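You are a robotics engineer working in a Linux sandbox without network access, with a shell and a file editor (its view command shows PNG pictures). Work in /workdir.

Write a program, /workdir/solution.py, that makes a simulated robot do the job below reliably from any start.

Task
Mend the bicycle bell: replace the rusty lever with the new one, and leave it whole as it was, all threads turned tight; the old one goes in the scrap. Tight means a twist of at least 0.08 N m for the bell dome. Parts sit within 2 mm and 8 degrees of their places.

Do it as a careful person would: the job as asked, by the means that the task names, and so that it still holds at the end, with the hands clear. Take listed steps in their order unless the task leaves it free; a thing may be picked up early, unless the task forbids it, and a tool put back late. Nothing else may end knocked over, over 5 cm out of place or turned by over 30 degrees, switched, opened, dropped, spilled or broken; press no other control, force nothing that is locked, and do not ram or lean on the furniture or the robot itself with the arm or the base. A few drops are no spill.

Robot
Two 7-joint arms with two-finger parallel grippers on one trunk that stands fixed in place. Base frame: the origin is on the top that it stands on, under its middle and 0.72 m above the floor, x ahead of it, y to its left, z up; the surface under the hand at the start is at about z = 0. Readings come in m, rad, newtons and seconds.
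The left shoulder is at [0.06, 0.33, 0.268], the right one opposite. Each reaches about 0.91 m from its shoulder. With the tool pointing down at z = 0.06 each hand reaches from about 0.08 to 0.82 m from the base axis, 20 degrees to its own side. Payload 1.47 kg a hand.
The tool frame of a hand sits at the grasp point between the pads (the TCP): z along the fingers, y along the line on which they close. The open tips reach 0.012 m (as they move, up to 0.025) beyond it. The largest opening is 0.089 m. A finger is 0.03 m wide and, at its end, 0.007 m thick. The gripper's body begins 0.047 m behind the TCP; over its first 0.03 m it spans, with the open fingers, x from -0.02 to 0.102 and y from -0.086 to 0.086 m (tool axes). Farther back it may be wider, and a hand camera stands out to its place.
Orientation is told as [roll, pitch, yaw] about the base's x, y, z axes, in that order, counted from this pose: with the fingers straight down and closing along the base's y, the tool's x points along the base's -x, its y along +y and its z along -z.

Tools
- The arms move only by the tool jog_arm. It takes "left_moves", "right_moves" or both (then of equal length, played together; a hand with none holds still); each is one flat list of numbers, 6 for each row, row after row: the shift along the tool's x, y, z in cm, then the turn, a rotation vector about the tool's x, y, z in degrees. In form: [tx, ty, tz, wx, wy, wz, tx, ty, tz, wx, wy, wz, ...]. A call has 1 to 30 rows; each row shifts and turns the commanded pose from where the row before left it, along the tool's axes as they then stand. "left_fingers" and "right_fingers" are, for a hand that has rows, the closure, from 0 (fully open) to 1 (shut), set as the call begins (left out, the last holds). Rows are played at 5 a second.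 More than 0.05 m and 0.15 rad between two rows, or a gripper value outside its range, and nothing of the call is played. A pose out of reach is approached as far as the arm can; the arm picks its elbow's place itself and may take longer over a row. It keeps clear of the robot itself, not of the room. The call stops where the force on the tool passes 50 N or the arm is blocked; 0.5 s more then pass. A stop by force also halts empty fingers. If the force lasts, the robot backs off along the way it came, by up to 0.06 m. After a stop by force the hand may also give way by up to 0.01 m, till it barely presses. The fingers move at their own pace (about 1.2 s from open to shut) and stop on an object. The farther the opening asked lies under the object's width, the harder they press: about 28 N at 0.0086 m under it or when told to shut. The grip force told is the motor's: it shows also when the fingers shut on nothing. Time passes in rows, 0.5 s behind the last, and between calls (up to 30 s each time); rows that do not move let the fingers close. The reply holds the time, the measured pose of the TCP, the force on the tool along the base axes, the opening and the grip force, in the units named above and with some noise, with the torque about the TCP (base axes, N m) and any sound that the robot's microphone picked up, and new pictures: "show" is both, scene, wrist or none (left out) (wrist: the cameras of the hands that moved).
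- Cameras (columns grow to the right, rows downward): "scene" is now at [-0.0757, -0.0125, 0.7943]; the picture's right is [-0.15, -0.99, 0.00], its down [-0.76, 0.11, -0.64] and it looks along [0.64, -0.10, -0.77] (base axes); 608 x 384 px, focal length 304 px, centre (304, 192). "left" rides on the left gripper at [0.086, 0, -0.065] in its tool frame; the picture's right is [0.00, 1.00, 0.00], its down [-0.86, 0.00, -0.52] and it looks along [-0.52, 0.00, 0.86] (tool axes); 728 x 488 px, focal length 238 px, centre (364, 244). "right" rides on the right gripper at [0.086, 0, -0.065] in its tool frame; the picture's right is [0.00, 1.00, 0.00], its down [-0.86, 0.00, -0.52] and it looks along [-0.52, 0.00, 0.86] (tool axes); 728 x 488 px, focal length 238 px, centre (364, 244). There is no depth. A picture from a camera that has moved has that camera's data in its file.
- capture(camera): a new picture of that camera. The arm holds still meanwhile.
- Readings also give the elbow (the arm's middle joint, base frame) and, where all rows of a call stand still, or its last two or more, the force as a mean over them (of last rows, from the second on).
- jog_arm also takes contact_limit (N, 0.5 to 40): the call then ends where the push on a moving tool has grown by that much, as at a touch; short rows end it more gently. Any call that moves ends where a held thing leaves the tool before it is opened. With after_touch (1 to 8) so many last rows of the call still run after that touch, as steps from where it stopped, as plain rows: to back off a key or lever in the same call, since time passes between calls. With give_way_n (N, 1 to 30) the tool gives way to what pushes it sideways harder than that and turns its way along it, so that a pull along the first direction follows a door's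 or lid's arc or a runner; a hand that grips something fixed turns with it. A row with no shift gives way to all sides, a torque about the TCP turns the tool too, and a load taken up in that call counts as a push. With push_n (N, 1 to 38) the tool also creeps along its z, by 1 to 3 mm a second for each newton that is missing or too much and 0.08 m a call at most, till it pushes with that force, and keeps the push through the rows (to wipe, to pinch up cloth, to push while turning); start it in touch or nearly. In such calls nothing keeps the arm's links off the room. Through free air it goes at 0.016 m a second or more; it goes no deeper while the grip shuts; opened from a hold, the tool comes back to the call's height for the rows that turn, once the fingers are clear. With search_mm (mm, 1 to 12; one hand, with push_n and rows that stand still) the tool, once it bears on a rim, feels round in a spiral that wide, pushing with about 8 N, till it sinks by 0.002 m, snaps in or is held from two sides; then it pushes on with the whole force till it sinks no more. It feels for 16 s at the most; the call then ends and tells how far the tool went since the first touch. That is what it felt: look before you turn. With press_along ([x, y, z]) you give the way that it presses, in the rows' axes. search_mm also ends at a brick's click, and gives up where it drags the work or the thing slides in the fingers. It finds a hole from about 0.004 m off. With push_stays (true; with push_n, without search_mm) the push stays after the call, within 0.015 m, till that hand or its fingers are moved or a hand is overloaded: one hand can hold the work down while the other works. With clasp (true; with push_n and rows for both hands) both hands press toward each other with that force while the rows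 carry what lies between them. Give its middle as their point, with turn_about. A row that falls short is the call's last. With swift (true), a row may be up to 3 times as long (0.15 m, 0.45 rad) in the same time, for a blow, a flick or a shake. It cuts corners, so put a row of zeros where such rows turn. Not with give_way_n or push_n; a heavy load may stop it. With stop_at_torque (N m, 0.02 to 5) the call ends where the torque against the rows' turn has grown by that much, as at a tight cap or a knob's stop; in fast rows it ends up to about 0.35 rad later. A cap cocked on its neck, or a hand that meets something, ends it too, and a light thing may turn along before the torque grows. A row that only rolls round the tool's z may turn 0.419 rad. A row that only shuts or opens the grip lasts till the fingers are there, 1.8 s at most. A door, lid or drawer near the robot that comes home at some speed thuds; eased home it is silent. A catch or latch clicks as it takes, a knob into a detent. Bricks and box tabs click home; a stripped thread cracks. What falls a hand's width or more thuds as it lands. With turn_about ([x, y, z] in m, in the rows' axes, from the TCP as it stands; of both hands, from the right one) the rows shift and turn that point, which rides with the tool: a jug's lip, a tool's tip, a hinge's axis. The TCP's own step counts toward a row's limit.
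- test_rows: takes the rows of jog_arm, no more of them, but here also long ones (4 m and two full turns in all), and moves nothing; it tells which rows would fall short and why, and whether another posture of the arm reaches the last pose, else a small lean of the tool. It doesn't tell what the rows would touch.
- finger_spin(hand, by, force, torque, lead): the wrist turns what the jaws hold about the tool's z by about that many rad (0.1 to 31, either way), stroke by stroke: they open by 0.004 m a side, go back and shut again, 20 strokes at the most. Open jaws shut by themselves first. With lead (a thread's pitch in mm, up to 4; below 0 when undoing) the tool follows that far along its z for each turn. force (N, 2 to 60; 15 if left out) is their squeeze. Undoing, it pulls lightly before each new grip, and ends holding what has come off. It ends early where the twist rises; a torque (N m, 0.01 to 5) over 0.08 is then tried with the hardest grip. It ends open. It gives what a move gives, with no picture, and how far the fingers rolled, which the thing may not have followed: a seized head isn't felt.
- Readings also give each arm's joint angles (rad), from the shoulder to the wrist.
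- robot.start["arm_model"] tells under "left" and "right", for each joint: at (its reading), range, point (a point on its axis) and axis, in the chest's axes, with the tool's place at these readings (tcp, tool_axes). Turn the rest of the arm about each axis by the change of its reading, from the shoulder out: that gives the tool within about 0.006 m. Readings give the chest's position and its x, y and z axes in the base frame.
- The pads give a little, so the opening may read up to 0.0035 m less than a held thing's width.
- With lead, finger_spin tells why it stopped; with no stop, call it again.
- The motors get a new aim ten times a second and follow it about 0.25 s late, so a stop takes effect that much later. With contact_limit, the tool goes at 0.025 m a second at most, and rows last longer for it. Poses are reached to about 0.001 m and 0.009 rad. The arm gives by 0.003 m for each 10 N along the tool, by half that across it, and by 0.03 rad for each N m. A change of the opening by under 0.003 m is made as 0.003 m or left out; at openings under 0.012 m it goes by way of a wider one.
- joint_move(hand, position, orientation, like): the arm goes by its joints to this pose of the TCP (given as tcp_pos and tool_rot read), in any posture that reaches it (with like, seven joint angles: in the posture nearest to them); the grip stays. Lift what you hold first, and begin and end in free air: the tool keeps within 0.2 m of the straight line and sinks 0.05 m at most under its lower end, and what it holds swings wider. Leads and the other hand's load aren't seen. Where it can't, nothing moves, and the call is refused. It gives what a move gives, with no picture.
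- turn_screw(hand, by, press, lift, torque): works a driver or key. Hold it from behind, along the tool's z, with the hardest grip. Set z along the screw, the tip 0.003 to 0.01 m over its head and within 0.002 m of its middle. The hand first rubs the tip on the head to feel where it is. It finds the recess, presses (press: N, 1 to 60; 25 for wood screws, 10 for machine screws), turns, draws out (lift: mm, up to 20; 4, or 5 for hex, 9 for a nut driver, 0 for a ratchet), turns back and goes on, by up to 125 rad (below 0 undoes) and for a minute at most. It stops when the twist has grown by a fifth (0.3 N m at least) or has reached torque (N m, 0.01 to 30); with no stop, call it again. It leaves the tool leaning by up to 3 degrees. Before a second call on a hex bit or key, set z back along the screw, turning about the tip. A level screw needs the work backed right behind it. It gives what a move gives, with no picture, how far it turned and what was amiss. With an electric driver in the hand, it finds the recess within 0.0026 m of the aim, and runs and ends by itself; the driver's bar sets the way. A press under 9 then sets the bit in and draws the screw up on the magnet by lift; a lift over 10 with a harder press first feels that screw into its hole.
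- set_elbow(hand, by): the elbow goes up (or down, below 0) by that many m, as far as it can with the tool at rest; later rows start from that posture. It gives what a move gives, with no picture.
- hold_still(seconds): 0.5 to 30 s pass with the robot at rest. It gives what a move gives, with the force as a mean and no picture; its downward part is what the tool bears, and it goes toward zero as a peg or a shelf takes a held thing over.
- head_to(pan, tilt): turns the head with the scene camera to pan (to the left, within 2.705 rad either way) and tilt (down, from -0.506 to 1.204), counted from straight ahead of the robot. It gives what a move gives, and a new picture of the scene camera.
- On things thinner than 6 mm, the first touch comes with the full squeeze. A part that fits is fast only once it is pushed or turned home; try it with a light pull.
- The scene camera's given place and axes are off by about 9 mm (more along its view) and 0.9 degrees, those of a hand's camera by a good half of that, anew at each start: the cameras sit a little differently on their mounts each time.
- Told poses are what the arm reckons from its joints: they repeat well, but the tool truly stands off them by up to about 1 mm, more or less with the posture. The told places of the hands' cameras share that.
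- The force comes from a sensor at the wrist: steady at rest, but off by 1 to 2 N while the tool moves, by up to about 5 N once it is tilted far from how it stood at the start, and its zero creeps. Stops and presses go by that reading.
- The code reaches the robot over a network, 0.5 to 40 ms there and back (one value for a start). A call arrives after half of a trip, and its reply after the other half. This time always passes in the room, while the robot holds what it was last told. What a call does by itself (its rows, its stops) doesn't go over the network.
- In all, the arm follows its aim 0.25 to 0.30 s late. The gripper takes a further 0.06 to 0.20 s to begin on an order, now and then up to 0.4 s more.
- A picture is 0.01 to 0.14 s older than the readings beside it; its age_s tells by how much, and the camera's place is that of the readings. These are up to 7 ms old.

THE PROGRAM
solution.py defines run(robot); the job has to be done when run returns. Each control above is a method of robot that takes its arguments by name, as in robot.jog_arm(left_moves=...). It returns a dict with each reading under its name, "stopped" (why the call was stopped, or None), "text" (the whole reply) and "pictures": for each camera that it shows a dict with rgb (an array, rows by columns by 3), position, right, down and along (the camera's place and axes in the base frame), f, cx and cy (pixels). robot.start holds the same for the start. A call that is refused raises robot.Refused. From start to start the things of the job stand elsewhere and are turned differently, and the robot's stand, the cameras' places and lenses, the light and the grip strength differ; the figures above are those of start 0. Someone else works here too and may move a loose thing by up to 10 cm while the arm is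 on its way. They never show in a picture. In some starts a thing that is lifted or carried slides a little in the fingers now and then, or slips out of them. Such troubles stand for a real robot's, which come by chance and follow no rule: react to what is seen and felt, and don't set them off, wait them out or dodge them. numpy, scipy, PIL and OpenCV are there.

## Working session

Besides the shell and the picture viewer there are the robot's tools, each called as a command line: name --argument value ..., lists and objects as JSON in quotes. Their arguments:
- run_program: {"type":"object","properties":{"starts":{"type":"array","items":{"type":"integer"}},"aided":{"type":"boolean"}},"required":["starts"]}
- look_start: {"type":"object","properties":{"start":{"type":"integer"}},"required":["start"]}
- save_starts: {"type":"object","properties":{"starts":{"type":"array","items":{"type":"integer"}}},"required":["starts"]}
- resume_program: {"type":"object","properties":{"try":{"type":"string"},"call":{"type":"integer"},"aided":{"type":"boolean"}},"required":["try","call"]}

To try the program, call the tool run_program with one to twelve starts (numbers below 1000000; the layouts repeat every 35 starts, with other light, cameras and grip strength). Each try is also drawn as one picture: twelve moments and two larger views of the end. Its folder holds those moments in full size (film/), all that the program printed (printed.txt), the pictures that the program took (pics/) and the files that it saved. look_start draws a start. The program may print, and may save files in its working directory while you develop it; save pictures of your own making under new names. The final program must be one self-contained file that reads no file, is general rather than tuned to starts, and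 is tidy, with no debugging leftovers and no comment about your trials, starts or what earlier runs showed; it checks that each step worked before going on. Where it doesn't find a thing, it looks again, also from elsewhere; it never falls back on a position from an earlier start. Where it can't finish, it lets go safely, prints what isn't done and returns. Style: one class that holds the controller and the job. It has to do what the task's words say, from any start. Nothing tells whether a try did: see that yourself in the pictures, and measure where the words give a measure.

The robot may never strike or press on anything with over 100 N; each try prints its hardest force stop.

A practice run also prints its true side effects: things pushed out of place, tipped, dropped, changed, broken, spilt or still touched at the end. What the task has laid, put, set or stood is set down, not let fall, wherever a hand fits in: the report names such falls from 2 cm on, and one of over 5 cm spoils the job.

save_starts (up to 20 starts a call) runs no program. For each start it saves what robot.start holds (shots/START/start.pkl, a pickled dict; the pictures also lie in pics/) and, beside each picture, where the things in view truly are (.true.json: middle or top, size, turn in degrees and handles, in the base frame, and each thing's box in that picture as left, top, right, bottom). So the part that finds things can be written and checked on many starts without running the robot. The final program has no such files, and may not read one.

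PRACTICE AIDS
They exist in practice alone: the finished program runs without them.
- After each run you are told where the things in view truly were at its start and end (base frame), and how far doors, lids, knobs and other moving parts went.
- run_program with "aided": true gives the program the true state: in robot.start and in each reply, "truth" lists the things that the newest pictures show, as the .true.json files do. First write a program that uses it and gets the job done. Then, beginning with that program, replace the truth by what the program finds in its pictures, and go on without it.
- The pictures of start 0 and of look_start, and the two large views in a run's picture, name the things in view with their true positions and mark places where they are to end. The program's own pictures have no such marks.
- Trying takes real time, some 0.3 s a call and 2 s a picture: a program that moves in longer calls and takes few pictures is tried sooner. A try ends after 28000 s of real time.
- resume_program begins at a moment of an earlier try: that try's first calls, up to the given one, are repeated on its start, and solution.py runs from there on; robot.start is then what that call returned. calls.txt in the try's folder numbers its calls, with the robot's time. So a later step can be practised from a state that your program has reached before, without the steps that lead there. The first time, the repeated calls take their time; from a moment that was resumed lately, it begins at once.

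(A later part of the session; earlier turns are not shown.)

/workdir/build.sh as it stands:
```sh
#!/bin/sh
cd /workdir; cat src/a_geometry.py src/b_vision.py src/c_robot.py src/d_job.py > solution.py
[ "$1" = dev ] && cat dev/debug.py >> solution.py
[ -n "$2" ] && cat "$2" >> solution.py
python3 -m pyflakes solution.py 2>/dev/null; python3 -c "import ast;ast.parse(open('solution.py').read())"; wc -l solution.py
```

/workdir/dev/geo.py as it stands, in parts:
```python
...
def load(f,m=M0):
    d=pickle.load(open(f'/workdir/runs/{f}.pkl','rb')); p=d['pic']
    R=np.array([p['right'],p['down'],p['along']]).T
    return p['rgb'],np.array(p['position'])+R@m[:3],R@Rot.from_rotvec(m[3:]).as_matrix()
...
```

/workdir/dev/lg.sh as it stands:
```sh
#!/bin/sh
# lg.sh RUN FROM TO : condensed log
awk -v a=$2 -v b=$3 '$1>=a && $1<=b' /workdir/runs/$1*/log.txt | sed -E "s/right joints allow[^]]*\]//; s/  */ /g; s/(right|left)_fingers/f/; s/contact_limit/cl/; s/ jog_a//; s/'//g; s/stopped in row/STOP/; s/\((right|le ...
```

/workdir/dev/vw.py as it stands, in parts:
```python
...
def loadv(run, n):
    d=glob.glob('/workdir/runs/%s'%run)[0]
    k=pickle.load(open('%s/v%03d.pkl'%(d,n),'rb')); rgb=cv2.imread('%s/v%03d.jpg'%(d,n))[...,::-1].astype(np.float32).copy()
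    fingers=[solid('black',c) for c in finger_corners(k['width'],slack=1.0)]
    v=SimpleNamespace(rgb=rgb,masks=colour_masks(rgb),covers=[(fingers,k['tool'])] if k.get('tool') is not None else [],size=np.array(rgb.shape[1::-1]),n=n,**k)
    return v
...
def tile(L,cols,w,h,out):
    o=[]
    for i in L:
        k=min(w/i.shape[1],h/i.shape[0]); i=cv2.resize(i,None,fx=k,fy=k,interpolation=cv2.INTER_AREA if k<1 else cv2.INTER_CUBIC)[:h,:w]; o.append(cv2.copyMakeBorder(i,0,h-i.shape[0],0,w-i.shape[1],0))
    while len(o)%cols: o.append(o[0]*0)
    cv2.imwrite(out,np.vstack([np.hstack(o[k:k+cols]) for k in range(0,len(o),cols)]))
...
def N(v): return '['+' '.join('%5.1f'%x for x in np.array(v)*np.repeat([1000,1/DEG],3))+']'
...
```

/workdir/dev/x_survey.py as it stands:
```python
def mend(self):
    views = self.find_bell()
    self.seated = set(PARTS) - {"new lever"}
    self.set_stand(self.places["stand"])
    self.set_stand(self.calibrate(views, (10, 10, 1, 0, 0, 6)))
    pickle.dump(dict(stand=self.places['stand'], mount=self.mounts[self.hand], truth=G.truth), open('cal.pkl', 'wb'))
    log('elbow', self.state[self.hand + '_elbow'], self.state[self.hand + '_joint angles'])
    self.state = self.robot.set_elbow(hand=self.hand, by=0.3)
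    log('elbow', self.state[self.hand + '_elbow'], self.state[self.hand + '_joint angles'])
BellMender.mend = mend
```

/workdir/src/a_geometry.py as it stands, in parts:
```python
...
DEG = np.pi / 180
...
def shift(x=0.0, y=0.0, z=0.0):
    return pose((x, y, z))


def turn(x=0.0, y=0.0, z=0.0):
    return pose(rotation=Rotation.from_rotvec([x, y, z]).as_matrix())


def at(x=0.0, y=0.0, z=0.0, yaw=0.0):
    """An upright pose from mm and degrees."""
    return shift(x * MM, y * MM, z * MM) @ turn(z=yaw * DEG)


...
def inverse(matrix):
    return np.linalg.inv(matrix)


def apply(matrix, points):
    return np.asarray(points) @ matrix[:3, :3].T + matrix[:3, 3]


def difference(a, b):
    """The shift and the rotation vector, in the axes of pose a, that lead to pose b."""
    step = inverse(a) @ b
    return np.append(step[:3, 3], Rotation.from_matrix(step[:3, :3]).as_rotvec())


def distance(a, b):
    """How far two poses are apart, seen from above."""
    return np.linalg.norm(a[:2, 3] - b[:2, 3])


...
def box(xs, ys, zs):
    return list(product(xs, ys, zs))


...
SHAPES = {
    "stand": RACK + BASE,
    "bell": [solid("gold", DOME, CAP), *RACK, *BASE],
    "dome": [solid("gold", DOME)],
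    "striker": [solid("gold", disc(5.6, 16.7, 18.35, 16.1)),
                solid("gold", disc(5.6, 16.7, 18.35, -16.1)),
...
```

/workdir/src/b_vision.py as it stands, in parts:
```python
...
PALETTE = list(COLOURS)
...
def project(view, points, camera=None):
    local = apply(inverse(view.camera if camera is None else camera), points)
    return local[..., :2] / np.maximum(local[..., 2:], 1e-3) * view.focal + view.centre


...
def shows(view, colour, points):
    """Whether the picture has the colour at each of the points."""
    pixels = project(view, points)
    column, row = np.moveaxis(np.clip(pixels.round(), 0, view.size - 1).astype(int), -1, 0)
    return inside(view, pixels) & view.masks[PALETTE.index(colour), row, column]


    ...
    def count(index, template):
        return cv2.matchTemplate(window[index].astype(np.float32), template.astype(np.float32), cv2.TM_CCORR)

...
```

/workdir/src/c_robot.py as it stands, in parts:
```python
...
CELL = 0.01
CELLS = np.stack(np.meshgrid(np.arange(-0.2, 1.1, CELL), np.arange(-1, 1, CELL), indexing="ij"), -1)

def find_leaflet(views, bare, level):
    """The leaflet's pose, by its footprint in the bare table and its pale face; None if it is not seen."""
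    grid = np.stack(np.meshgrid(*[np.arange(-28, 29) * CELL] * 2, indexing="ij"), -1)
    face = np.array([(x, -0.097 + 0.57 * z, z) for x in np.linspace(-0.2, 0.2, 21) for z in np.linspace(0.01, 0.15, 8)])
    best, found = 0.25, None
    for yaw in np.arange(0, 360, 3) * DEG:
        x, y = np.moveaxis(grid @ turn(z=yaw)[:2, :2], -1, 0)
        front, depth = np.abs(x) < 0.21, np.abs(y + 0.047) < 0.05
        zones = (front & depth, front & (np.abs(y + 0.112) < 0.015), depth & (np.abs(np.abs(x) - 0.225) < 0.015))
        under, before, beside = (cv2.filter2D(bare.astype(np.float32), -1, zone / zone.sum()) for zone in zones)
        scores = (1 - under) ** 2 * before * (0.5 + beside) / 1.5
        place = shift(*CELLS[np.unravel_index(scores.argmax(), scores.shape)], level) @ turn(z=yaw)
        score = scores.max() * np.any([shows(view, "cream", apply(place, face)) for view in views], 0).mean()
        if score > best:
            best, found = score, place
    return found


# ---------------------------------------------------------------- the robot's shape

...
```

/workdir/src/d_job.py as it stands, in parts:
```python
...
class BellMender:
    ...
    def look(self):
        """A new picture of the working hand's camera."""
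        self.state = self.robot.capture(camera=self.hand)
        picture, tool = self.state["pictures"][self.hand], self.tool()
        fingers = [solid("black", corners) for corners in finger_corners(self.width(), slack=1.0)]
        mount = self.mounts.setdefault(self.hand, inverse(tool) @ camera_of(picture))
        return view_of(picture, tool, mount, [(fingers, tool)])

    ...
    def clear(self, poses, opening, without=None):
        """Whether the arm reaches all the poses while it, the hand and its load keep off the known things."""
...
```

run_program --starts '[0,1,2,3,4,5,6,7,8,9,10,27]' --aided true

```text
start 0: the program ran to its end; ended at 14 s after 7 calls; force stops 0; side effects: none; picture: runs/019_start0/film.png
truly, at the start (base frame, m): new lever middle [0.392, -0.171, 0.007], turned 112.0 degrees; bell dome middle [0.55, -0.07, 0.084], turned 0.0 degrees; rusty lever middle [0.544, -0.098, 0.073], turned 0.0 degrees; bikebell scrap top [0.81, -0.06, 0.004], turned 0.0 degrees; leaflet middle [0.628, 0.165, 0.133], turned 5.0 degrees
truly, at the end (base frame, m): new lever middle [0.392, -0.171, 0.007], turned 112.0 degrees; bell dome middle [0.55, -0.07, 0.084], turned 0.0 degrees; rusty lever middle [0.544, -0.098, 0.073], turned 0.0 degrees; bikebell scrap top [0.81, -0.06, 0.004], turned 0.0 degrees; leaflet middle [0.628, 0.165, 0.133], turned 5.0 degrees; leaflet middle [0.45, 0.551, 0.133], turned 180.0 degrees
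CRASH KeyError('right_tool_rot')

start 1: the program ran to its end; ended at 10 s after 7 calls; force stops 0; side effects: none; picture: runs/019_start1/film.png
truly, at the start (base frame, m): new lever middle [0.214, -0.209, 0.007], turned -155.0 degrees; bell dome middle [0.28, -0.3, 0.084], turned -90.0 degrees; rusty lever middle [0.252, -0.294, 0.073], turned -90.0 degrees; bikebell scrap top [0.29, -0.56, 0.004], turned -90.0 degrees; scrap middle [0.29, -0.56, 0.012], turned -90.0 degrees; leaflet middle [0.56, -0.322, 0.133], turned -75.0 degrees
truly, at the end (base frame, m): new lever middle [0.214, -0.209, 0.007], turned -155.0 degrees; bell dome middle [0.28, -0.3, 0.084], turned -90.0 degrees; rusty lever middle [0.252, -0.294, 0.073], turned -90.0 degrees; bikebell scrap top [0.29, -0.56, 0.004], turned -90.0 degrees; leaflet middle [0.56, -0.322, 0.133], turned -75.0 degrees; lamp shade middle [0.38, 0.72, 0.007], turned -90.0 degrees; bulb stand middle [0.375, 0.893, 0.011], turned -90.0 degrees
CRASH KeyError('right_tool_rot')

start 2: the program ran to its end; ended at 14 s after 7 calls; force stops 0; side effects: none; picture: runs/019_start2/film.png
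truly, at the start (base frame, m): new lever middle [0.538, 0.091, 0.007], turned -49.0 degrees; bell dome middle [0.509, 0.269, 0.084], turned 45.0 degrees; rusty lever middle [0.525, 0.245, 0.073], turned 45.0 degrees; bikebell scrap top [0.686, 0.46, 0.004], turned 45.0 degrees; leaflet middle [0.365, 0.476, 0.133], turned 58.0 degrees
truly, at the end (base frame, m): new lever middle [0.538, 0.091, 0.007], turned -49.0 degrees; bell dome middle [0.509, 0.269, 0.084], turned 45.0 degrees; rusty lever middle [0.525, 0.245, 0.073], turned 45.0 degrees; bikebell scrap top [0.686, 0.46, 0.004], turned 45.0 degrees; leaflet middle [0.365, 0.476, 0.133], turned 58.0 degrees; scrap middle [0.686, 0.46, 0.012], turned 45.0 degrees
CRASH KeyError('left_tool_rot')

start 3: the program ran to its end; ended at 11 s after 7 calls; force stops 0; side effects: none; picture: runs/019_start3/film.png
truly, at the start (base frame, m): new lever middle [0.344, -0.133, 0.007], turned -54.0 degrees; bell dome middle [0.28, -0.3, 0.084], turned -90.0 degrees; rusty lever middle [0.252, -0.294, 0.073], turned -90.0 degrees; bikebell scrap top [0.29, -0.56, 0.004], turned -90.0 degrees; leaflet middle [0.573, -0.303, 0.133], turned -82.0 degrees; scrap middle [0.29, -0.56, 0.012], turned -90.0 degrees
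truly, at the end (base frame, m): new lever middle [0.344, -0.133, 0.007], turned -54.0 degrees; bell dome middle [0.28, -0.3, 0.084], turned -90.0 degrees; rusty lever middle [0.252, -0.294, 0.073], turned -90.0 degrees; bikebell scrap top [0.29, -0.56, 0.004], turned -90.0 degrees; lamp shade middle [0.38, 0.72, 0.007], turned -90.0 degrees; leaflet middle [0.573, -0.303, 0.133], turned -82.0 degrees; scrap middle [0.29, -0.56, 0.012], turned -90.0 degrees
CRASH KeyError('right_tool_rot')

start 4: the program ran to its end; ended at 10 s after 7 calls; force stops 0; side effects: none; picture: runs/019_start4/film.png
truly, at the start (base frame, m): new lever middle [0.282, -0.171, 0.007], turned -70.0 degrees; bell dome middle [0.28, -0.3, 0.084], turned -90.0 degrees; rusty lever middle [0.252, -0.294, 0.073], turned -90.0 degrees; bikebell scrap top [0.29, -0.56, 0.004], turned -90.0 degrees; leaflet middle [0.515, -0.215, 0.133], turned -92.0 degrees; scrap middle [0.29, -0.56, 0.012], turned -90.0 degrees
truly, at the end (base frame, m): new lever middle [0.282, -0.171, 0.007], turned -70.0 degrees; bell dome middle [0.28, -0.3, 0.084], turned -90.0 degrees; rusty lever middle [0.252, -0.294, 0.073], turned -90.0 degrees; bikebell scrap top [0.29, -0.56, 0.004], turned -90.0 degrees; leaflet middle [0.515, -0.215, 0.133], turned -92.0 degrees; lamp shade middle [0.38, 0.72, 0.007], turned -90.0 degrees; bulb stand middle [0.375, 0.893, 0.011], turned -90.0 degrees
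CRASH KeyError('right_tool_rot')

start 5: the program ran to its end; ended at 15 s after 7 calls; force stops 0; side effects: none; picture: runs/019_start5/film.png
truly, at the start (base frame, m): new lever middle [0.559, -0.186, 0.007], turned 148.0 degrees; bell dome middle [0.55, -0.07, 0.084], turned 0.0 degrees; rusty lever middle [0.544, -0.098, 0.073], turned 0.0 degrees; bikebell scrap top [0.81, -0.06, 0.004], turned 0.0 degrees; leaflet middle [0.626, 0.211, 0.133], turned -14.0 degrees
truly, at the end (base frame, m): new lever middle [0.559, -0.186, 0.007], turned 148.0 degrees; bell dome middle [0.55, -0.07, 0.084], turned 0.0 degrees; rusty lever middle [0.544, -0.098, 0.073], turned 0.0 degrees; bikebell scrap top [0.81, -0.06, 0.004], turned 0.0 degrees; leaflet middle [0.626, 0.211, 0.133], turned -14.0 degrees; leaflet middle [0.45, 0.551, 0.133], turned 180.0 degrees
CRASH KeyError('right_tool_rot')

start 6: the program ran to its end; ended at 15 s after 7 calls; force stops 0; side effects: none; picture: runs/019_start6/film.png
truly, at the start (base frame, m): new lever middle [0.632, 0.147, 0.007], turned -18.0 degrees; bell dome middle [0.509, 0.269, 0.084], turned 45.0 degrees; rusty lever middle [0.525, 0.245, 0.073], turned 45.0 degrees; bikebell scrap top [0.686, 0.46, 0.004], turned 45.0 degrees; leaflet middle [0.368, 0.444, 0.133], turned 55.0 degrees; scrap middle [0.686, 0.46, 0.012], turned 45.0 degrees
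truly, at the end (base frame, m): new lever middle [0.632, 0.147, 0.007], turned -18.0 degrees; bell dome middle [0.509, 0.269, 0.084], turned 45.0 degrees; rusty lever middle [0.525, 0.245, 0.073], turned 45.0 degrees; bikebell scrap top [0.686, 0.46, 0.004], turned 45.0 degrees; leaflet middle [0.368, 0.444, 0.133], turned 55.0 degrees; scrap middle [0.686, 0.46, 0.012], turned 45.0 degrees
CRASH KeyError('left_tool_rot')

start 7: the program ran to its end; ended at 14 s after 7 calls; force stops 0; side effects: none; picture: runs/019_start7/film.png
truly, at the start (base frame, m): new lever middle [0.587, -0.165, 0.007], turned 2.0 degrees; bell dome middle [0.55, -0.07, 0.084], turned 0.0 degrees; rusty lever middle [0.544, -0.098, 0.073], turned 0.0 degrees; bikebell scrap top [0.81, -0.06, 0.004], turned 0.0 degrees; leaflet middle [0.644, 0.253, 0.133], turned 8.0 degrees
truly, at the end (base frame, m): new lever middle [0.587, -0.165, 0.007], turned 2.0 degrees; bell dome middle [0.55, -0.07, 0.084], turned 0.0 degrees; rusty lever middle [0.544, -0.098, 0.073], turned 0.0 degrees; bikebell scrap top [0.81, -0.06, 0.004], turned 0.0 degrees; leaflet middle [0.45, 0.551, 0.133], turned 180.0 degrees; leaflet middle [0.644, 0.253, 0.133], turned 8.0 degrees
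CRASH KeyError('right_tool_rot')

start 8: the program ran to its end; ended at 10 s after 7 calls; force stops 0; side effects: none; picture: runs/019_start8/film.png
truly, at the start (base frame, m): new lever middle [0.185, -0.336, 0.007], turned 172.0 degrees; bell dome middle [0.28, -0.3, 0.084], turned -90.0 degrees; rusty lever middle [0.252, -0.294, 0.073], turned -90.0 degrees; bikebell scrap top [0.29, -0.56, 0.004], turned -90.0 degrees; leaflet middle [0.529, -0.359, 0.133], turned -88.0 degrees; scrap middle [0.29, -0.56, 0.012], turned -90.0 degrees
truly, at the end (base frame, m): new lever middle [0.185, -0.336, 0.007], turned 172.0 degrees; bell dome middle [0.28, -0.3, 0.084], turned -90.0 degrees; rusty lever middle [0.252, -0.294, 0.073], turned -90.0 degrees; bikebell scrap top [0.29, -0.56, 0.004], turned -90.0 degrees; leaflet middle [0.529, -0.359, 0.133], turned -88.0 degrees; lamp shade middle [0.38, 0.72, 0.007], turned -90.0 degrees
CRASH KeyError('right_tool_rot')

start 9: the program ran to its end; ended at 11 s after 7 calls; force stops 0; side effects: none; picture: runs/019_start9/film.png
truly, at the start (base frame, m): new lever middle [0.156, -0.311, 0.007], turned -177.0 degrees; bell dome middle [0.28, -0.3, 0.084], turned -90.0 degrees; rusty lever middle [0.252, -0.294, 0.073], turned -90.0 degrees; bikebell scrap top [0.29, -0.56, 0.004], turned -90.0 degrees; leaflet middle [0.475, -0.264, 0.133], turned -95.0 degrees; scrap middle [0.29, -0.56, 0.012], turned -90.0 degrees
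truly, at the end (base frame, m): new lever middle [0.156, -0.311, 0.007], turned -177.0 degrees; bell dome middle [0.28, -0.3, 0.084], turned -90.0 degrees; rusty lever middle [0.252, -0.294, 0.073], turned -90.0 degrees; bikebell scrap top [0.29, -0.56, 0.004], turned -90.0 degrees; leaflet middle [0.475, -0.264, 0.133], turned -95.0 degrees; lamp shade middle [0.38, 0.72, 0.007], turned -90.0 degrees; bulb stand middle [0.375, 0.893, 0.011], turned -90.0 degrees
CRASH KeyError('right_tool_rot')

start 10: the program ran to its end; ended at 14 s after 7 calls; force stops 0; side effects: none; picture: runs/019_start10/film.png
truly, at the start (base frame, m): new lever middle [0.522, 0.028, 0.007], turned -62.0 degrees; bell dome middle [0.55, -0.07, 0.084], turned 0.0 degrees; rusty lever middle [0.544, -0.098, 0.073], turned 0.0 degrees; bikebell scrap top [0.81, -0.06, 0.004], turned 0.0 degrees; leaflet middle [0.638, 0.235, 0.133], turned -7.0 degrees
truly, at the end (base frame, m): new lever middle [0.522, 0.028, 0.007], turned -62.0 degrees; bell dome middle [0.55, -0.07, 0.084], turned 0.0 degrees; rusty lever middle [0.544, -0.098, 0.073], turned 0.0 degrees; bikebell scrap top [0.81, -0.06, 0.004], turned 0.0 degrees; leaflet middle [0.45, 0.551, 0.133], turned 180.0 degrees; leaflet middle [0.638, 0.235, 0.133], turned -7.0 degrees
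CRASH KeyError('right_tool_rot')

start 27: the program ran to its end; ended at 11 s after 7 calls; force stops 0; side effects: none; picture: runs/019_start27/film.png
truly, at the start (base frame, m): new lever middle [0.551, -0.063, 0.007], turned 119.0 degrees; bell dome middle [0.438, 0.127, 0.084], turned 45.0 degrees; rusty lever middle [0.454, 0.104, 0.073], turned 45.0 degrees; bikebell scrap top [0.615, 0.318, 0.004], turned 45.0 degrees; leaflet middle [0.212, 0.237, 0.133], turned 43.0 degrees
truly, at the end (base frame, m): new lever middle [0.551, -0.063, 0.007], turned 119.0 degrees; bell dome middle [0.438, 0.127, 0.084], turned 45.0 degrees; rusty lever middle [0.454, 0.104, 0.073], turned 45.0 degrees; bikebell scrap top [0.615, 0.318, 0.004], turned 45.0 degrees; leaflet middle [0.212, 0.237, 0.133], turned 43.0 degrees; scrap middle [0.615, 0.318, 0.012], turned 45.0 degrees
CRASH KeyError('left_tool_rot')
```

```bash
cd /workdir && rm -rf runs/019_* && python3 - <<'EOF'
p='src/d_job.py'; s=open(p).read()
s=s.replace('''        self.state = self.robot.capture(camera=self.hand)
        picture, tool = self.state["pictures"][self.hand], self.tool()
''','''        picture, tool = self.robot.capture(camera=self.hand)["pictures"][self.hand], self.tool()
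''')
open(p,'w').write(s)
EOF
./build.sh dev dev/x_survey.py
```

```text
1270 solution.py
```

run_program --starts '[2,4,5,9,14,26,27,28]' --aided true

```text
start 2: the program ran to its end; ended at 27 s after 17 calls; force stops 0; side effects: none; picture: runs/020_start2/film.png
truly, at the start (base frame, m): new lever middle [0.538, 0.091, 0.007], turned -49.0 degrees; bell dome middle [0.509, 0.269, 0.084], turned 45.0 degrees; rusty lever middle [0.525, 0.245, 0.073], turned 45.0 degrees; bikebell scrap top [0.686, 0.46, 0.004], turned 45.0 degrees; leaflet middle [0.365, 0.476, 0.133], turned 58.0 degrees
truly, at the end (base frame, m): new lever middle [0.538, 0.091, 0.007], turned -49.0 degrees; bell dome middle [0.509, 0.269, 0.084], turned 45.0 degrees; rusty lever middle [0.525, 0.245, 0.073], turned 45.0 degrees; bikebell scrap top [0.686, 0.46, 0.004], turned 45.0 degrees; leaflet middle [0.365, 0.476, 0.133], turned 58.0 degrees

start 4: the program ran to its end; ended at 23 s after 17 calls; force stops 0; side effects: none; picture: runs/020_start4/film.png
truly, at the start (base frame, m): new lever middle [0.282, -0.171, 0.007], turned -70.0 degrees; bell dome middle [0.28, -0.3, 0.084], turned -90.0 degrees; rusty lever middle [0.252, -0.294, 0.073], turned -90.0 degrees; bikebell scrap top [0.29, -0.56, 0.004], turned -90.0 degrees; leaflet middle [0.515, -0.215, 0.133], turned -92.0 degrees; scrap middle [0.29, -0.56, 0.012], turned -90.0 degrees
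truly, at the end (base frame, m): new lever middle [0.282, -0.171, 0.007], turned -70.0 degrees; bell dome middle [0.28, -0.3, 0.084], turned -90.0 degrees; rusty lever middle [0.252, -0.294, 0.073], turned -90.0 degrees; bikebell scrap top [0.29, -0.56, 0.004], turned -90.0 degrees; leaflet middle [0.515, -0.215, 0.133], turned -92.0 degrees; scrap middle [0.29, -0.56, 0.012], turned -90.0 degrees

start 5: the program ran to its end; ended at 28 s after 17 calls; force stops 0; side effects: none; picture: runs/020_start5/film.png
truly, at the start (base frame, m): new lever middle [0.559, -0.186, 0.007], turned 148.0 degrees; bell dome middle [0.55, -0.07, 0.084], turned 0.0 degrees; rusty lever middle [0.544, -0.098, 0.073], turned 0.0 degrees; bikebell scrap top [0.81, -0.06, 0.004], turned 0.0 degrees; leaflet middle [0.626, 0.211, 0.133], turned -14.0 degrees
truly, at the end (base frame, m): new lever middle [0.559, -0.186, 0.007], turned 148.0 degrees; bell dome middle [0.55, -0.07, 0.084], turned 0.0 degrees; rusty lever middle [0.544, -0.098, 0.073], turned 0.0 degrees; bikebell scrap top [0.81, -0.06, 0.004], turned 0.0 degrees; leaflet middle [0.45, 0.551, 0.133], turned 180.0 degrees; scrap middle [0.81, -0.06, 0.012], turned 0.0 degrees; leaflet middle [0.626, 0.211, 0.133], turned -14.0 degrees

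start 9: the program ran to its end; ended at 24 s after 17 calls; force stops 0; side effects: none; picture: runs/020_start9/film.png
truly, at the start (base frame, m): new lever middle [0.156, -0.311, 0.007], turned -177.0 degrees; bell dome middle [0.28, -0.3, 0.084], turned -90.0 degrees; rusty lever middle [0.252, -0.294, 0.073], turned -90.0 degrees; bikebell scrap top [0.29, -0.56, 0.004], turned -90.0 degrees; leaflet middle [0.475, -0.264, 0.133], turned -95.0 degrees; scrap middle [0.29, -0.56, 0.012], turned -90.0 degrees
truly, at the end (base frame, m): new lever middle [0.156, -0.311, 0.007], turned -177.0 degrees; bell dome middle [0.28, -0.3, 0.084], turned -90.0 degrees; rusty lever middle [0.252, -0.294, 0.073], turned -90.0 degrees; bikebell scrap top [0.29, -0.56, 0.004], turned -90.0 degrees; leaflet middle [0.475, -0.264, 0.133], turned -95.0 degrees; scrap middle [0.29, -0.56, 0.012], turned -90.0 degrees

start 14: the program ran to its end; ended at 24 s after 17 calls; force stops 0; side effects: none; picture: runs/020_start14/film.png
truly, at the start (base frame, m): new lever middle [0.11, -0.175, 0.007], turned 134.0 degrees; bell dome middle [0.28, -0.3, 0.084], turned -90.0 degrees; bikebell scrap top [0.29, -0.56, 0.004], turned -90.0 degrees; leaflet middle [0.539, -0.274, 0.133], turned -75.0 degrees; scrap middle [0.29, -0.56, 0.012], turned -90.0 degrees
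truly, at the end (base frame, m): new lever middle [0.11, -0.175, 0.007], turned 134.0 degrees; bell dome middle [0.28, -0.3, 0.084], turned -90.0 degrees; rusty lever middle [0.252, -0.294, 0.073], turned -90.0 degrees; bikebell scrap top [0.29, -0.56, 0.004], turned -90.0 degrees; leaflet middle [0.539, -0.274, 0.133], turned -75.0 degrees; scrap middle [0.29, -0.56, 0.012], turned -90.0 degrees

start 26: the program ran to its end; ended at 28 s after 17 calls; force stops 0; side effects: none; picture: runs/020_start26/film.png
truly, at the start (base frame, m): new lever middle [0.588, 0.032, 0.007], turned 127.0 degrees; bell dome middle [0.45, -0.07, 0.084], turned 0.0 degrees; rusty lever middle [0.444, -0.098, 0.073], turned 0.0 degrees; bikebell scrap top [0.71, -0.06, 0.004], turned 0.0 degrees; leaflet middle [0.574, 0.243, 0.133], turned -9.0 degrees; scrap middle [0.71, -0.06, 0.012], turned 0.0 degrees
truly, at the end (base frame, m): new lever middle [0.588, 0.032, 0.007], turned 127.0 degrees; bell dome middle [0.45, -0.07, 0.084], turned 0.0 degrees; rusty lever middle [0.444, -0.098, 0.073], turned 0.0 degrees; bikebell scrap top [0.71, -0.06, 0.004], turned 0.0 degrees; leaflet middle [0.35, 0.551, 0.133], turned 180.0 degrees; scrap middle [0.71, -0.06, 0.012], turned 0.0 degrees; leaflet middle [0.574, 0.243, 0.133], turned -9.0 degrees

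start 27: the program ran to its end; ended at 23 s after 17 calls; force stops 0; side effects: none; picture: runs/020_start27/film.png
truly, at the start (base frame, m): new lever middle [0.551, -0.063, 0.007], turned 119.0 degrees; bell dome middle [0.438, 0.127, 0.084], turned 45.0 degrees; rusty lever middle [0.454, 0.104, 0.073], turned 45.0 degrees; bikebell scrap top [0.615, 0.318, 0.004], turned 45.0 degrees; leaflet middle [0.212, 0.237, 0.133], turned 43.0 degrees
truly, at the end (base frame, m): new lever middle [0.551, -0.063, 0.007], turned 119.0 degrees; bell dome middle [0.438, 0.127, 0.084], turned 45.0 degrees; rusty lever middle [0.454, 0.104, 0.073], turned 45.0 degrees; bikebell scrap top [0.615, 0.318, 0.004], turned 45.0 degrees; leaflet middle [0.212, 0.237, 0.133], turned 43.0 degrees

start 28: the program ran to its end; ended at 27 s after 17 calls; force stops 0; side effects: none; picture: runs/020_start28/film.png
truly, at the start (base frame, m): new lever middle [0.528, 0.041, 0.007], turned -2.0 degrees; bell dome middle [0.55, -0.07, 0.084], turned 0.0 degrees; rusty lever middle [0.544, -0.098, 0.073], turned 0.0 degrees; bikebell scrap top [0.81, -0.06, 0.004], turned 0.0 degrees; leaflet middle [0.644, 0.225, 0.133], turned 2.0 degrees
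truly, at the end (base frame, m): new lever middle [0.528, 0.041, 0.007], turned -2.0 degrees; bell dome middle [0.55, -0.07, 0.084], turned 0.0 degrees; rusty lever middle [0.544, -0.098, 0.073], turned 0.0 degrees; bikebell scrap top [0.81, -0.06, 0.004], turned 0.0 degrees; leaflet middle [0.45, 0.551, 0.133], turned 180.0 degrees; scrap middle [0.81, -0.06, 0.012], turned 0.0 degrees; leaflet middle [0.644, 0.225, 0.133], turned 2.0 degrees
```

```bash
cd /workdir && for r in runs/020_*; do echo $r; grep -E "fit|elbow|CRASH|RAISE" $r/log.txt | sed -E 's/  */ /g' | cut -c1-210; done | head -60; dev/lg.sh 020_start27 0 20 130
cat > /tmp/a.py <<'EOF'
exec(open('/workdir/dev/vw.py').read())
L=[]
for s in (9,27,28):
    cal=pickle.load(open('/workdir/runs/020_start%d/cal.pkl'%s,'rb')); t=cal['truth']['leaflet']; T=shift(*t['centre'][:2])@at(yaw=t['yaw'])
    for n in range(4):
        v=loadv('020_start%d'%s,n); v.camera=v.carrier@cal['mount']; im=v.rgb[...,::-1].astype('uint8').copy()
        C=apply(T,SHAPES['leaflet'][0].corners)
        for a in range(8):
            for b in range(a):
                pts=np.linspace(C[a],C[b],60); ok=apply(inverse(v.camera),pts)[:,2]>.02
                if bin(a^b).count('1')==1 or 0:
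                    for x,y in project(v,pts[ok]): cv2.circle(im,(int(x),int(y)),1,(255,0,255),-1)
        L+=[im]
tile(L,4,480,322,'/workdir/view/a.png')
EOF
python3 /tmp/a.py
```

```text
runs/020_start14
 16 20.2 fit bell v3 share 0.95 (280.3 -299.8 0.3 y-90.1 t0.0) moved [1.4 -2.1 0.3 0.0 0.0 -0.1] mount [0.3 1.3 2.3 -0.5 0.2 -0.2] 
 16 20.2 elbow [0.0141, -0.6041, 0.3741] [1.302, -1.354, -0.571, 2.361, -0.621, 2.002, -1.367]
 17 23.7 elbow [-0.136, -0.3519, 0.491] [0.08, -0.899, -0.119, 2.44, -0.091, 1.593, -2.232]
runs/020_start2
 16 24.1 fit bell v3 share 0.92 (508.8 268.7 0.1 y45.1 t0.0) moved [0.5 -4.9 0.1 0.0 0.0 5.1] mount [-0.3 -2.3 0.6 -0.6 0.3 -0.2] 
 16 24.1 elbow [0.081, 0.3189, 0.565] [0.07, -0.101, 0.187, 1.861, 0.019, 1.382, 2.34]
 17 26.8 elbow [0.081, 0.3189, 0.565] [0.07, -0.103, 0.187, 1.861, 0.019, 1.382, 2.339]
runs/020_start26
 16 25.0 fit bell v3 share 0.93 (449.9 -70.2 0.5 y-0.2 t0.0) moved [-0.9 -8.7 0.5 0.0 0.0 -0.2] mount [-0.0 2.7 10.5 -0.1 0.3 -0.1] 
 16 25.0 elbow [0.0968, -0.313, 0.563] [0.648, -0.04, -0.175, 1.792, -0.005, 1.384, -2.354]
 17 27.8 elbow [0.0968, -0.313, 0.563] [0.648, -0.04, -0.175, 1.792, -0.005, 1.384, -2.354]
runs/020_start27
 16 19.9 fit bell v3 share 0.93 (438.4 127.4 0.1 y45.0 t0.0) moved [-1.1 3.8 0.1 0.0 0.0 -5.0] mount [0.7 -0.7 0.3 -0.3 0.1 0.2] 
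 16 19.9 elbow [0.0519, 0.3141, 0.5651] [0.26, -0.18, 0.34, 1.932, 0.063, 1.377, 2.304]
 17 22.9 elbow [0.0519, 0.3141, 0.5651] [0.26, -0.18, 0.34, 1.93, 0.063, 1.377, 2.304]
runs/020_start28
 16 24.1 fit bell v3 share 0.94 (550.1 -71.0 -0.0 y-0.0 t0.0) moved [-1.5 -3.9 -0.0 0.0 0.0 -0.0] mount [3.0 1.3 -0.2 -0.3 -0.3 0.1] 
 16 24.1 elbow [0.1479, -0.3011, 0.5509] [0.239, 0.14, 0.138, 1.585, -0.021, 1.415, -2.34]
 17 26.6 elbow [0.1479, -0.3011, 0.5509] [0.239, 0.14, 0.138, 1.585, -0.021, 1.415, -2.34]
runs/020_start4
 16 19.8 fit bell v3 share 0.94 (279.3 -300.1 0.1 y-90.0 t0.0) moved [0.2 0.9 0.1 0.0 0.0 0.0] mount [2.9 3.4 3.8 0.8 -0.2 -0.3] 
 16 19.8 elbow [0.013, -0.604, 0.374] [1.299, -1.354, -0.569, 2.363, -0.621, 2.009, -1.36]
 17 23.2 elbow [-0.1361, -0.3679, 0.4889] [0.148, -0.911, -0.161, 2.442, -0.126, 1.602, -2.182]
runs/020_start5
 16 25.5 fit bell v3 share 0.93 (550.3 -70.3 0.3 y0.1 t0.0) moved [0.4 2.9 0.3 0.0 0.0 0.1] mount [0.2 -3.0 2.6 -0.4 0.0 -0.3] 
 16 25.5 elbow [0.1502, -0.2999, 0.5501] [0.227, 0.148, 0.164, 1.571, -0.024, 1.428, -2.337]
 17 28.2 elbow [0.1502, -0.2999, 0.5501] [0.227, 0.148, 0.164, 1.571, -0.024, 1.428, -2.337]
runs/020_start9
 16 20.5 fit bell v3 share 0.93 (280.2 -299.8 -0.0 y-89.7 t0.0) moved [9.3 -2.8 -0.0 0.0 0.0 0.3] mount [1.1 4.2 2.5 0.0 0.3 -0.3] 
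 16 20.5 elbow [0.016, -0.6069, 0.3679] [1.312, -1.377, -0.559, 2.365, -0.623, 2.033, -1.325]
 17 24.2 elbow [-0.1379, -0.37, 0.4861] [0.157, -0.923, -0.166, 2.445, -0.14, 1.616, -2.161]
 0 0.0 FIND_BELL
 0 0.0 USE left
 1 1.4 . r 1 (549.7 -330.3 360.2 y-0.1 t0.2) F [-0.5 0.2 -0.1] Tz 0.0 w88.8 el 192 
 2 5.7 . r joint 0 (220.2 -674.7 359.9 y115.0 t0.2) F [0. 0.6 0.3] Tz 0.0 w88.8 el 1 
 3 6.4 . l 1 (356.6 295.3 379.3 y0.0 t0.0) F [-0.2 0. -0.3] Tz 0.01 w88.8 el 177 
 4 7.9 . l joint 0 (438.4 123.7 358.6 y16.4 t0.3) F [ 0.3 0.1 -0.1] Tz 0.0 w88.8 el 3 
 6 9.5 . l 5 {f: 0.0} (463.2 179.8 331.5 y24.4 t0.2) F [ 0.1 -0.1 -0.3] Tz 0.01 w88.8 el 7 
 7 9.5 look v0
 9 13.2 . l 15 {f: 0.0} (462.8 178.7 329.9 y114.6 t0.1) F [ 0. 0.1 -0.4] Tz 0.01 w88.8 el 1 
 10 13.2 look v1
 12 16.2 . l 12 {f: 0.0} (405.9 73.7 329.8 y-171.7 t0.3) F [ 0.1 0.2 -0.3] Tz 0.01 w88.8 el 11 
 13 16.2 look v2
 15 19.9 . l 15 {f: 0.0} (406.0 73.9 329.9 y-81.4 t0.3) F [ 0.3 0.1 -0.3] Tz 0.0 w88.8 el 18 
 16 19.9 look v3
 16 19.9 fit bell v3 share 0.93 (438.4 127.4 0.1 y45.0 t0.0) moved [-1.1 3.8 0.1 0.0 0.0 -5.0] mount [0.7 -0.7 0.3 -0.3 0.1 0.2] 
 16 19.9 elbow [0.0519, 0.3141, 0.5651] [0.26, -0.18, 0.34, 1.932, 0.063, 1.377, 2.304]
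 17 22.9 . l set_e 0 {by: 0.3} (406.0 73.9 330.0 y-81.5 t0.3) F [0. 0.1 0. ] Tz 0.01 w88.8 el 18 
 17 22.9 elbow [0.0519, 0.3141, 0.5651] [0.26, -0.18, 0.34, 1.93, 0.063, 1.377, 2.304]
 17 22.9 END real 34 s cpu 3
```

View /workdir/view/a.png

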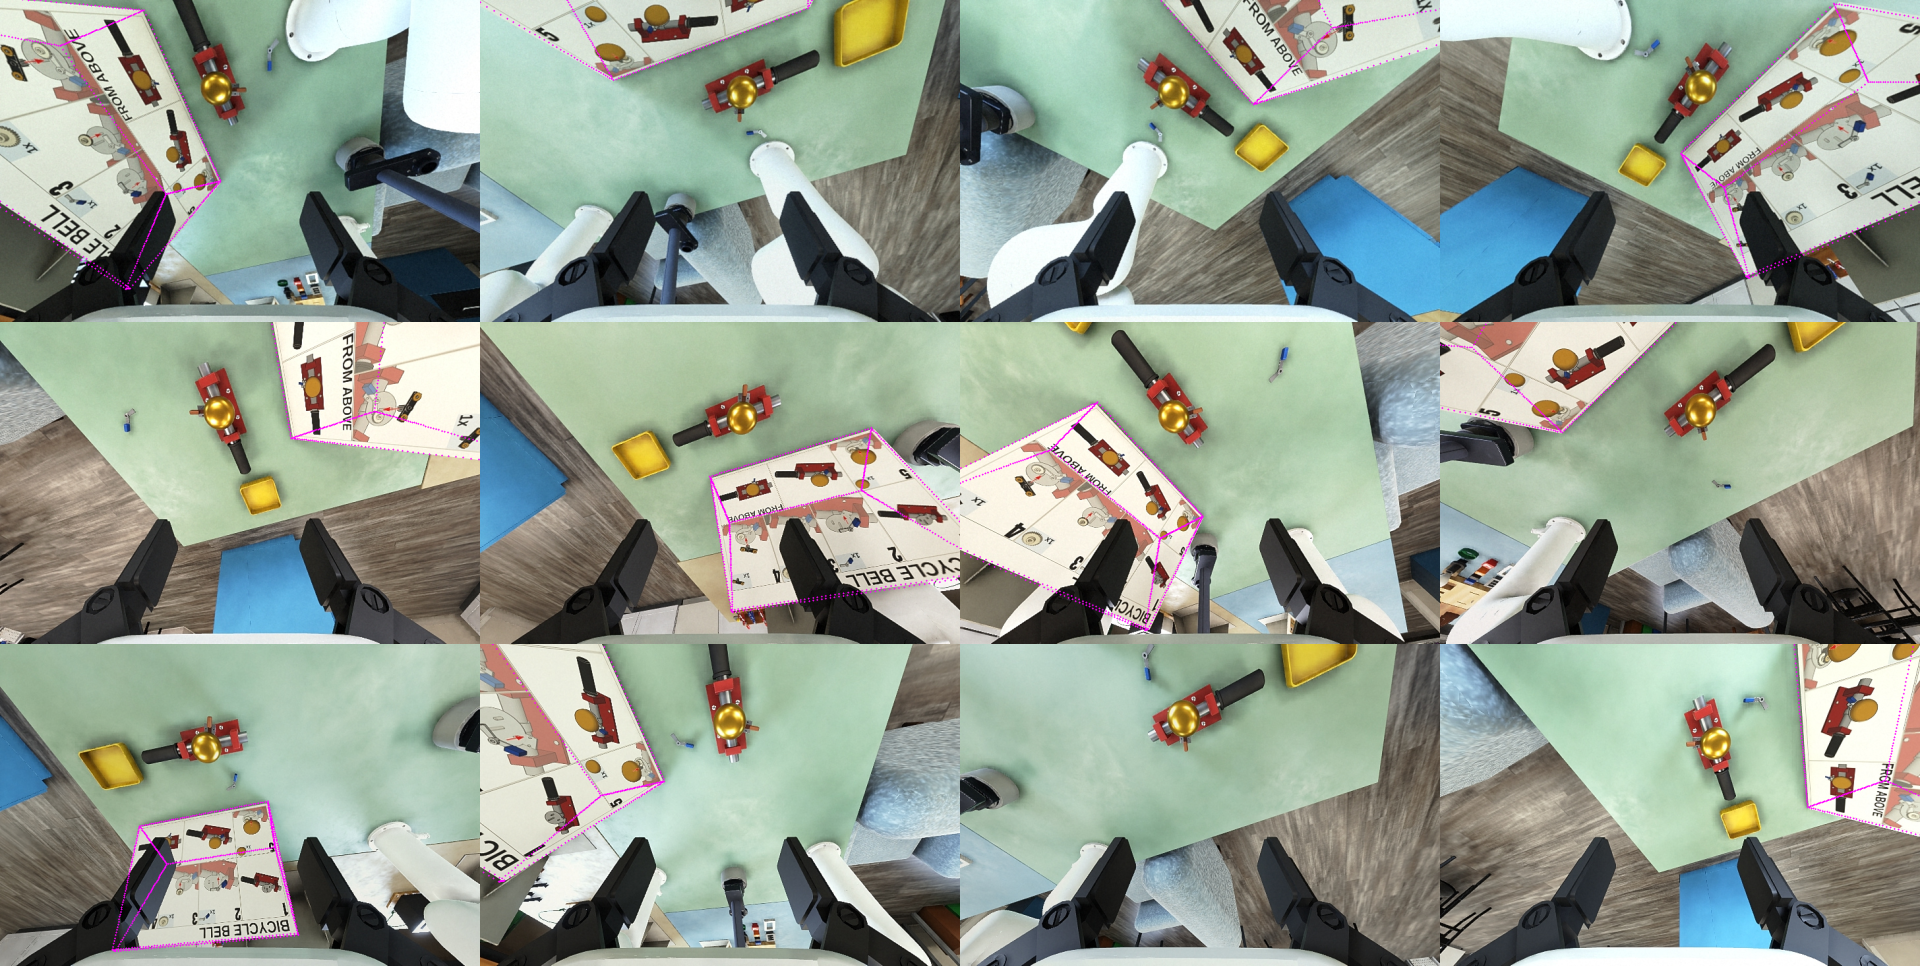

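```bash
cd /workdir && python3 - <<'EOF'
p='src/c_robot.py'; s=open(p).read()
i=s.index('def find_leaflet'); j=s.index("# ---------------------------------------------------------------- the robot's shape")
s=s[:i]+'''def leaflet_likeness(views, place):
    """How well a pose explains the pictures: the face is pale and hides the table, and nothing pale borders it."""
    x, z = np.meshgrid(np.arange(-0.24, 0.25, 0.02), np.arange(-0.01, 0.26, 0.02))
    points = apply(place, np.stack([x, -0.097 + 0.57 * z, z], -1))
    face = (np.abs(x) < 0.21) & (z > 0)
    facing = [view for view in views if apply(inverse(place), view.camera[:3, 3]) @ (0, -1, 0.57) > 0.15]
    if not facing:
        return 0.0
    pale, table = (np.array([shows(view, colour, points) for view in facing]) for colour in ("cream", "table"))
    return pale.any(0)[face].mean() * (1 - table.any(0)[face].mean()) ** 3 * table.any(0)[~face].mean()


def find_leaflet(views, bare, level):
    """The leaflet's pose, by its footprint in the bare table and its pale face; None if it is not seen."""
    grid = np.stack(np.meshgrid(*[np.arange(-28, 29) * CELL] * 2, indexing="ij"), -1)
    best, found = 0.05, None
    for yaw in np.arange(0, 360, 3) * DEG:
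        x, y = np.moveaxis(grid @ turn(z=yaw)[:2, :2], -1, 0)
        front, depth = np.abs(x) < 0.21, np.abs(y + 0.047) < 0.05
        zones = (front & depth, front & (np.abs(y + 0.112) < 0.015), depth & (np.abs(np.abs(x) - 0.225) < 0.015))
        under, before, beside = (cv2.filter2D(bare.astype(np.float32), -1, zone / zone.sum()) for zone in zones)
        scores = (1 - under) ** 2 * before * (0.5 + beside) / 1.5
        peaks = np.argwhere((scores == cv2.dilate(scores, np.ones((15, 15)))) & (scores > 0.4))
        for row, column in peaks:
            place = shift(*CELLS[row, column], level) @ turn(z=yaw)
            score = scores[row, column] * leaflet_likeness(views, place)
            if score > best:
                best, found = score, place
    return found


'''+s[j:]
open(p,'w').write(s)
EOF
cat > dev/t_leaf.py <<'EOF'
exec(open('/workdir/dev/vw.py').read())
import time
_l=leaflet_likeness; REC=[]
def leaflet_likeness(views,place):
    s=_l(views,place); REC.append((s,place)); return s
for d in sorted(glob.glob('/workdir/runs/'+sys.argv[1])):
    run=os.path.basename(d)
    try: V=[loadv(run,n) for n in range(4)]
    except FileNotFoundError: continue
    if os.path.exists(d+'/cal.pkl'): cal=pickle.load(open(d+'/cal.pkl','rb')); mount=cal['mount']; tr=cal['truth']
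    else: w=loadv(run,4); mount=w.mount; tr=w.truth
    for v in V: v.camera=v.carrier@mount
    cells=np.dstack([CELLS,np.zeros(CELLS.shape[:2])]); bare=np.any([shows(v,'table',cells) for v in V],0)
    REC.clear(); t0=time.time(); F=find_leaflet(V,bare,0); t=tr['leaflet']; T=shift(*t['centre'][:2])@at(yaw=t['yaw'])
    wrong=[s for s,p in REC if distance(p,T)>.06 or abs(difference(T,p)[5])>.3]
    print(run,None if F is None else N(difference(T,F)),'like %.2f'%(_l(V,F) if F is not None else 0),'wrong %.2f'%max(wrong,default=0),len(REC),'%.1fs'%(time.time()-t0))
EOF
python3 dev/t_leaf.py '020_*'; grep -n "F \[" runs/018_start27/log.txt | tail -6 | cut -c1-200
```

```text
020_start14 [-13.3   4.6   0.0   0.0   0.0  -0.0] like 0.40 wrong 0.24 27 0.5s
020_start2 [-21.5   4.2   0.0   0.0   0.0  -1.0] like 0.52 wrong 0.37 42 0.5s
020_start26 [-24.8   3.2   0.0   0.0   0.0  -3.0] like 0.36 wrong 0.27 19 0.4s
020_start27 [ 22.0  -2.8   0.0   0.0   0.0   2.0] like 0.50 wrong 0.39 29 0.5s
020_start28 [  5.8  -5.2   0.0   0.0   0.0  -2.0] like 0.44 wrong 0.49 41 0.4s
020_start4 [ 15.2  -4.5   0.0   0.0   0.0   2.0] like 0.48 wrong 0.28 33 0.4s
020_start5 [-17.7   4.9   0.0   0.0   0.0  -1.0] like 0.40 wrong 0.28 32 0.5s
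020_start9 [-247.5 -659.1   0.0   0.0   0.0 119.0] like 0.25 wrong 0.25 48 0.5s
185: 135  205.4     . l jog_a 1  (636.1 302.3 38.4 y-36.0 t0.0) F [-0.3 -0.1 -0.3] Tz 0.01 w6.7 q3 0.01  TRUE [0.623, 0.32, 0.015] y74.0 t3
188: 136  206.3      . l jog_a 1 {'left_fingers': 0.8} (636.1 302.3 38.4 y-36.0 t0.0) F [-0.3  0.  -0.4] Tz 0.01 w17.9 q3 0.01  
189: 137  207.5      . l jog_a 3  (635.8 302.2 48.7 y-36.0 t0.1) F [-0.1 -0.2 -0.2] Tz 0.01 w17.9 q3 0.01  
190: 138  208.6      . l jog_a 3  (635.9 302.0 98.6 y-36.0 t0.0) F [-0.2  0.2  0.2] Tz 0.0 w17.9 q3 0.01  
196: 141  215.4       . l jog_a 30 {'left_fingers': 0.8} (619.9 52.9 99.1 y110.2 t0.0) F [ 0.  -0.2 -0.2] Tz 0.01 w17.9 q3 0.70  
198: 142  218.2       . l jog_a 15 {'left_fingers': 0.8} (589.3 -33.2 100.1 y35.7 t0.2) F [ 0.  -0.4 -0.3] Tz 0.01 w17.9 q3 0.90 the left upper arm leant on something, up to 17 N stops so far: 1 stopp
```

```bash
cd /workdir && cat > /tmp/a.py <<'EOF'
exec(open('/workdir/dev/vw.py').read())
L=[]
for s in (9,26,28):
    cal=pickle.load(open('/workdir/runs/020_start%d/cal.pkl'%s,'rb')); t=cal['truth']['leaflet']; T=shift(*t['centre'][:2])@at(yaw=t['yaw'])
    V=[loadv('020_start%d'%s,n) for n in range(4)]
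    for v in V:
        v.camera=v.carrier@cal['mount']
    for v in (V[0],V[1],V[3]):
        im=(v.rgb[...,::-1]*.35).astype('uint8'); im[v.masks[0]]=(0,160,0); im[v.masks[PALETTE.index('cream')]]=(230,230,230); L+=[im]
    cells=np.dstack([CELLS,np.zeros(CELLS.shape[:2])]); bare=np.any([shows(v,'table',cells) for v in V],0)
    im=np.dstack([bare*0,bare*160,bare*0]).astype('uint8'); im=cv2.resize(im,None,fx=3,fy=3,interpolation=0)
    for p in apply(T,box((-.21,.21),(-.097,.097),(0,))): cv2.circle(im,(int((p[1]+1)*300),int((p[0]+.2)*300)),3,(255,0,255),-1)
    L+=[im]
tile(L,4,480,322,'/workdir/view/a.png')
EOF
python3 /tmp/a.py
```

```text
(no output)
```

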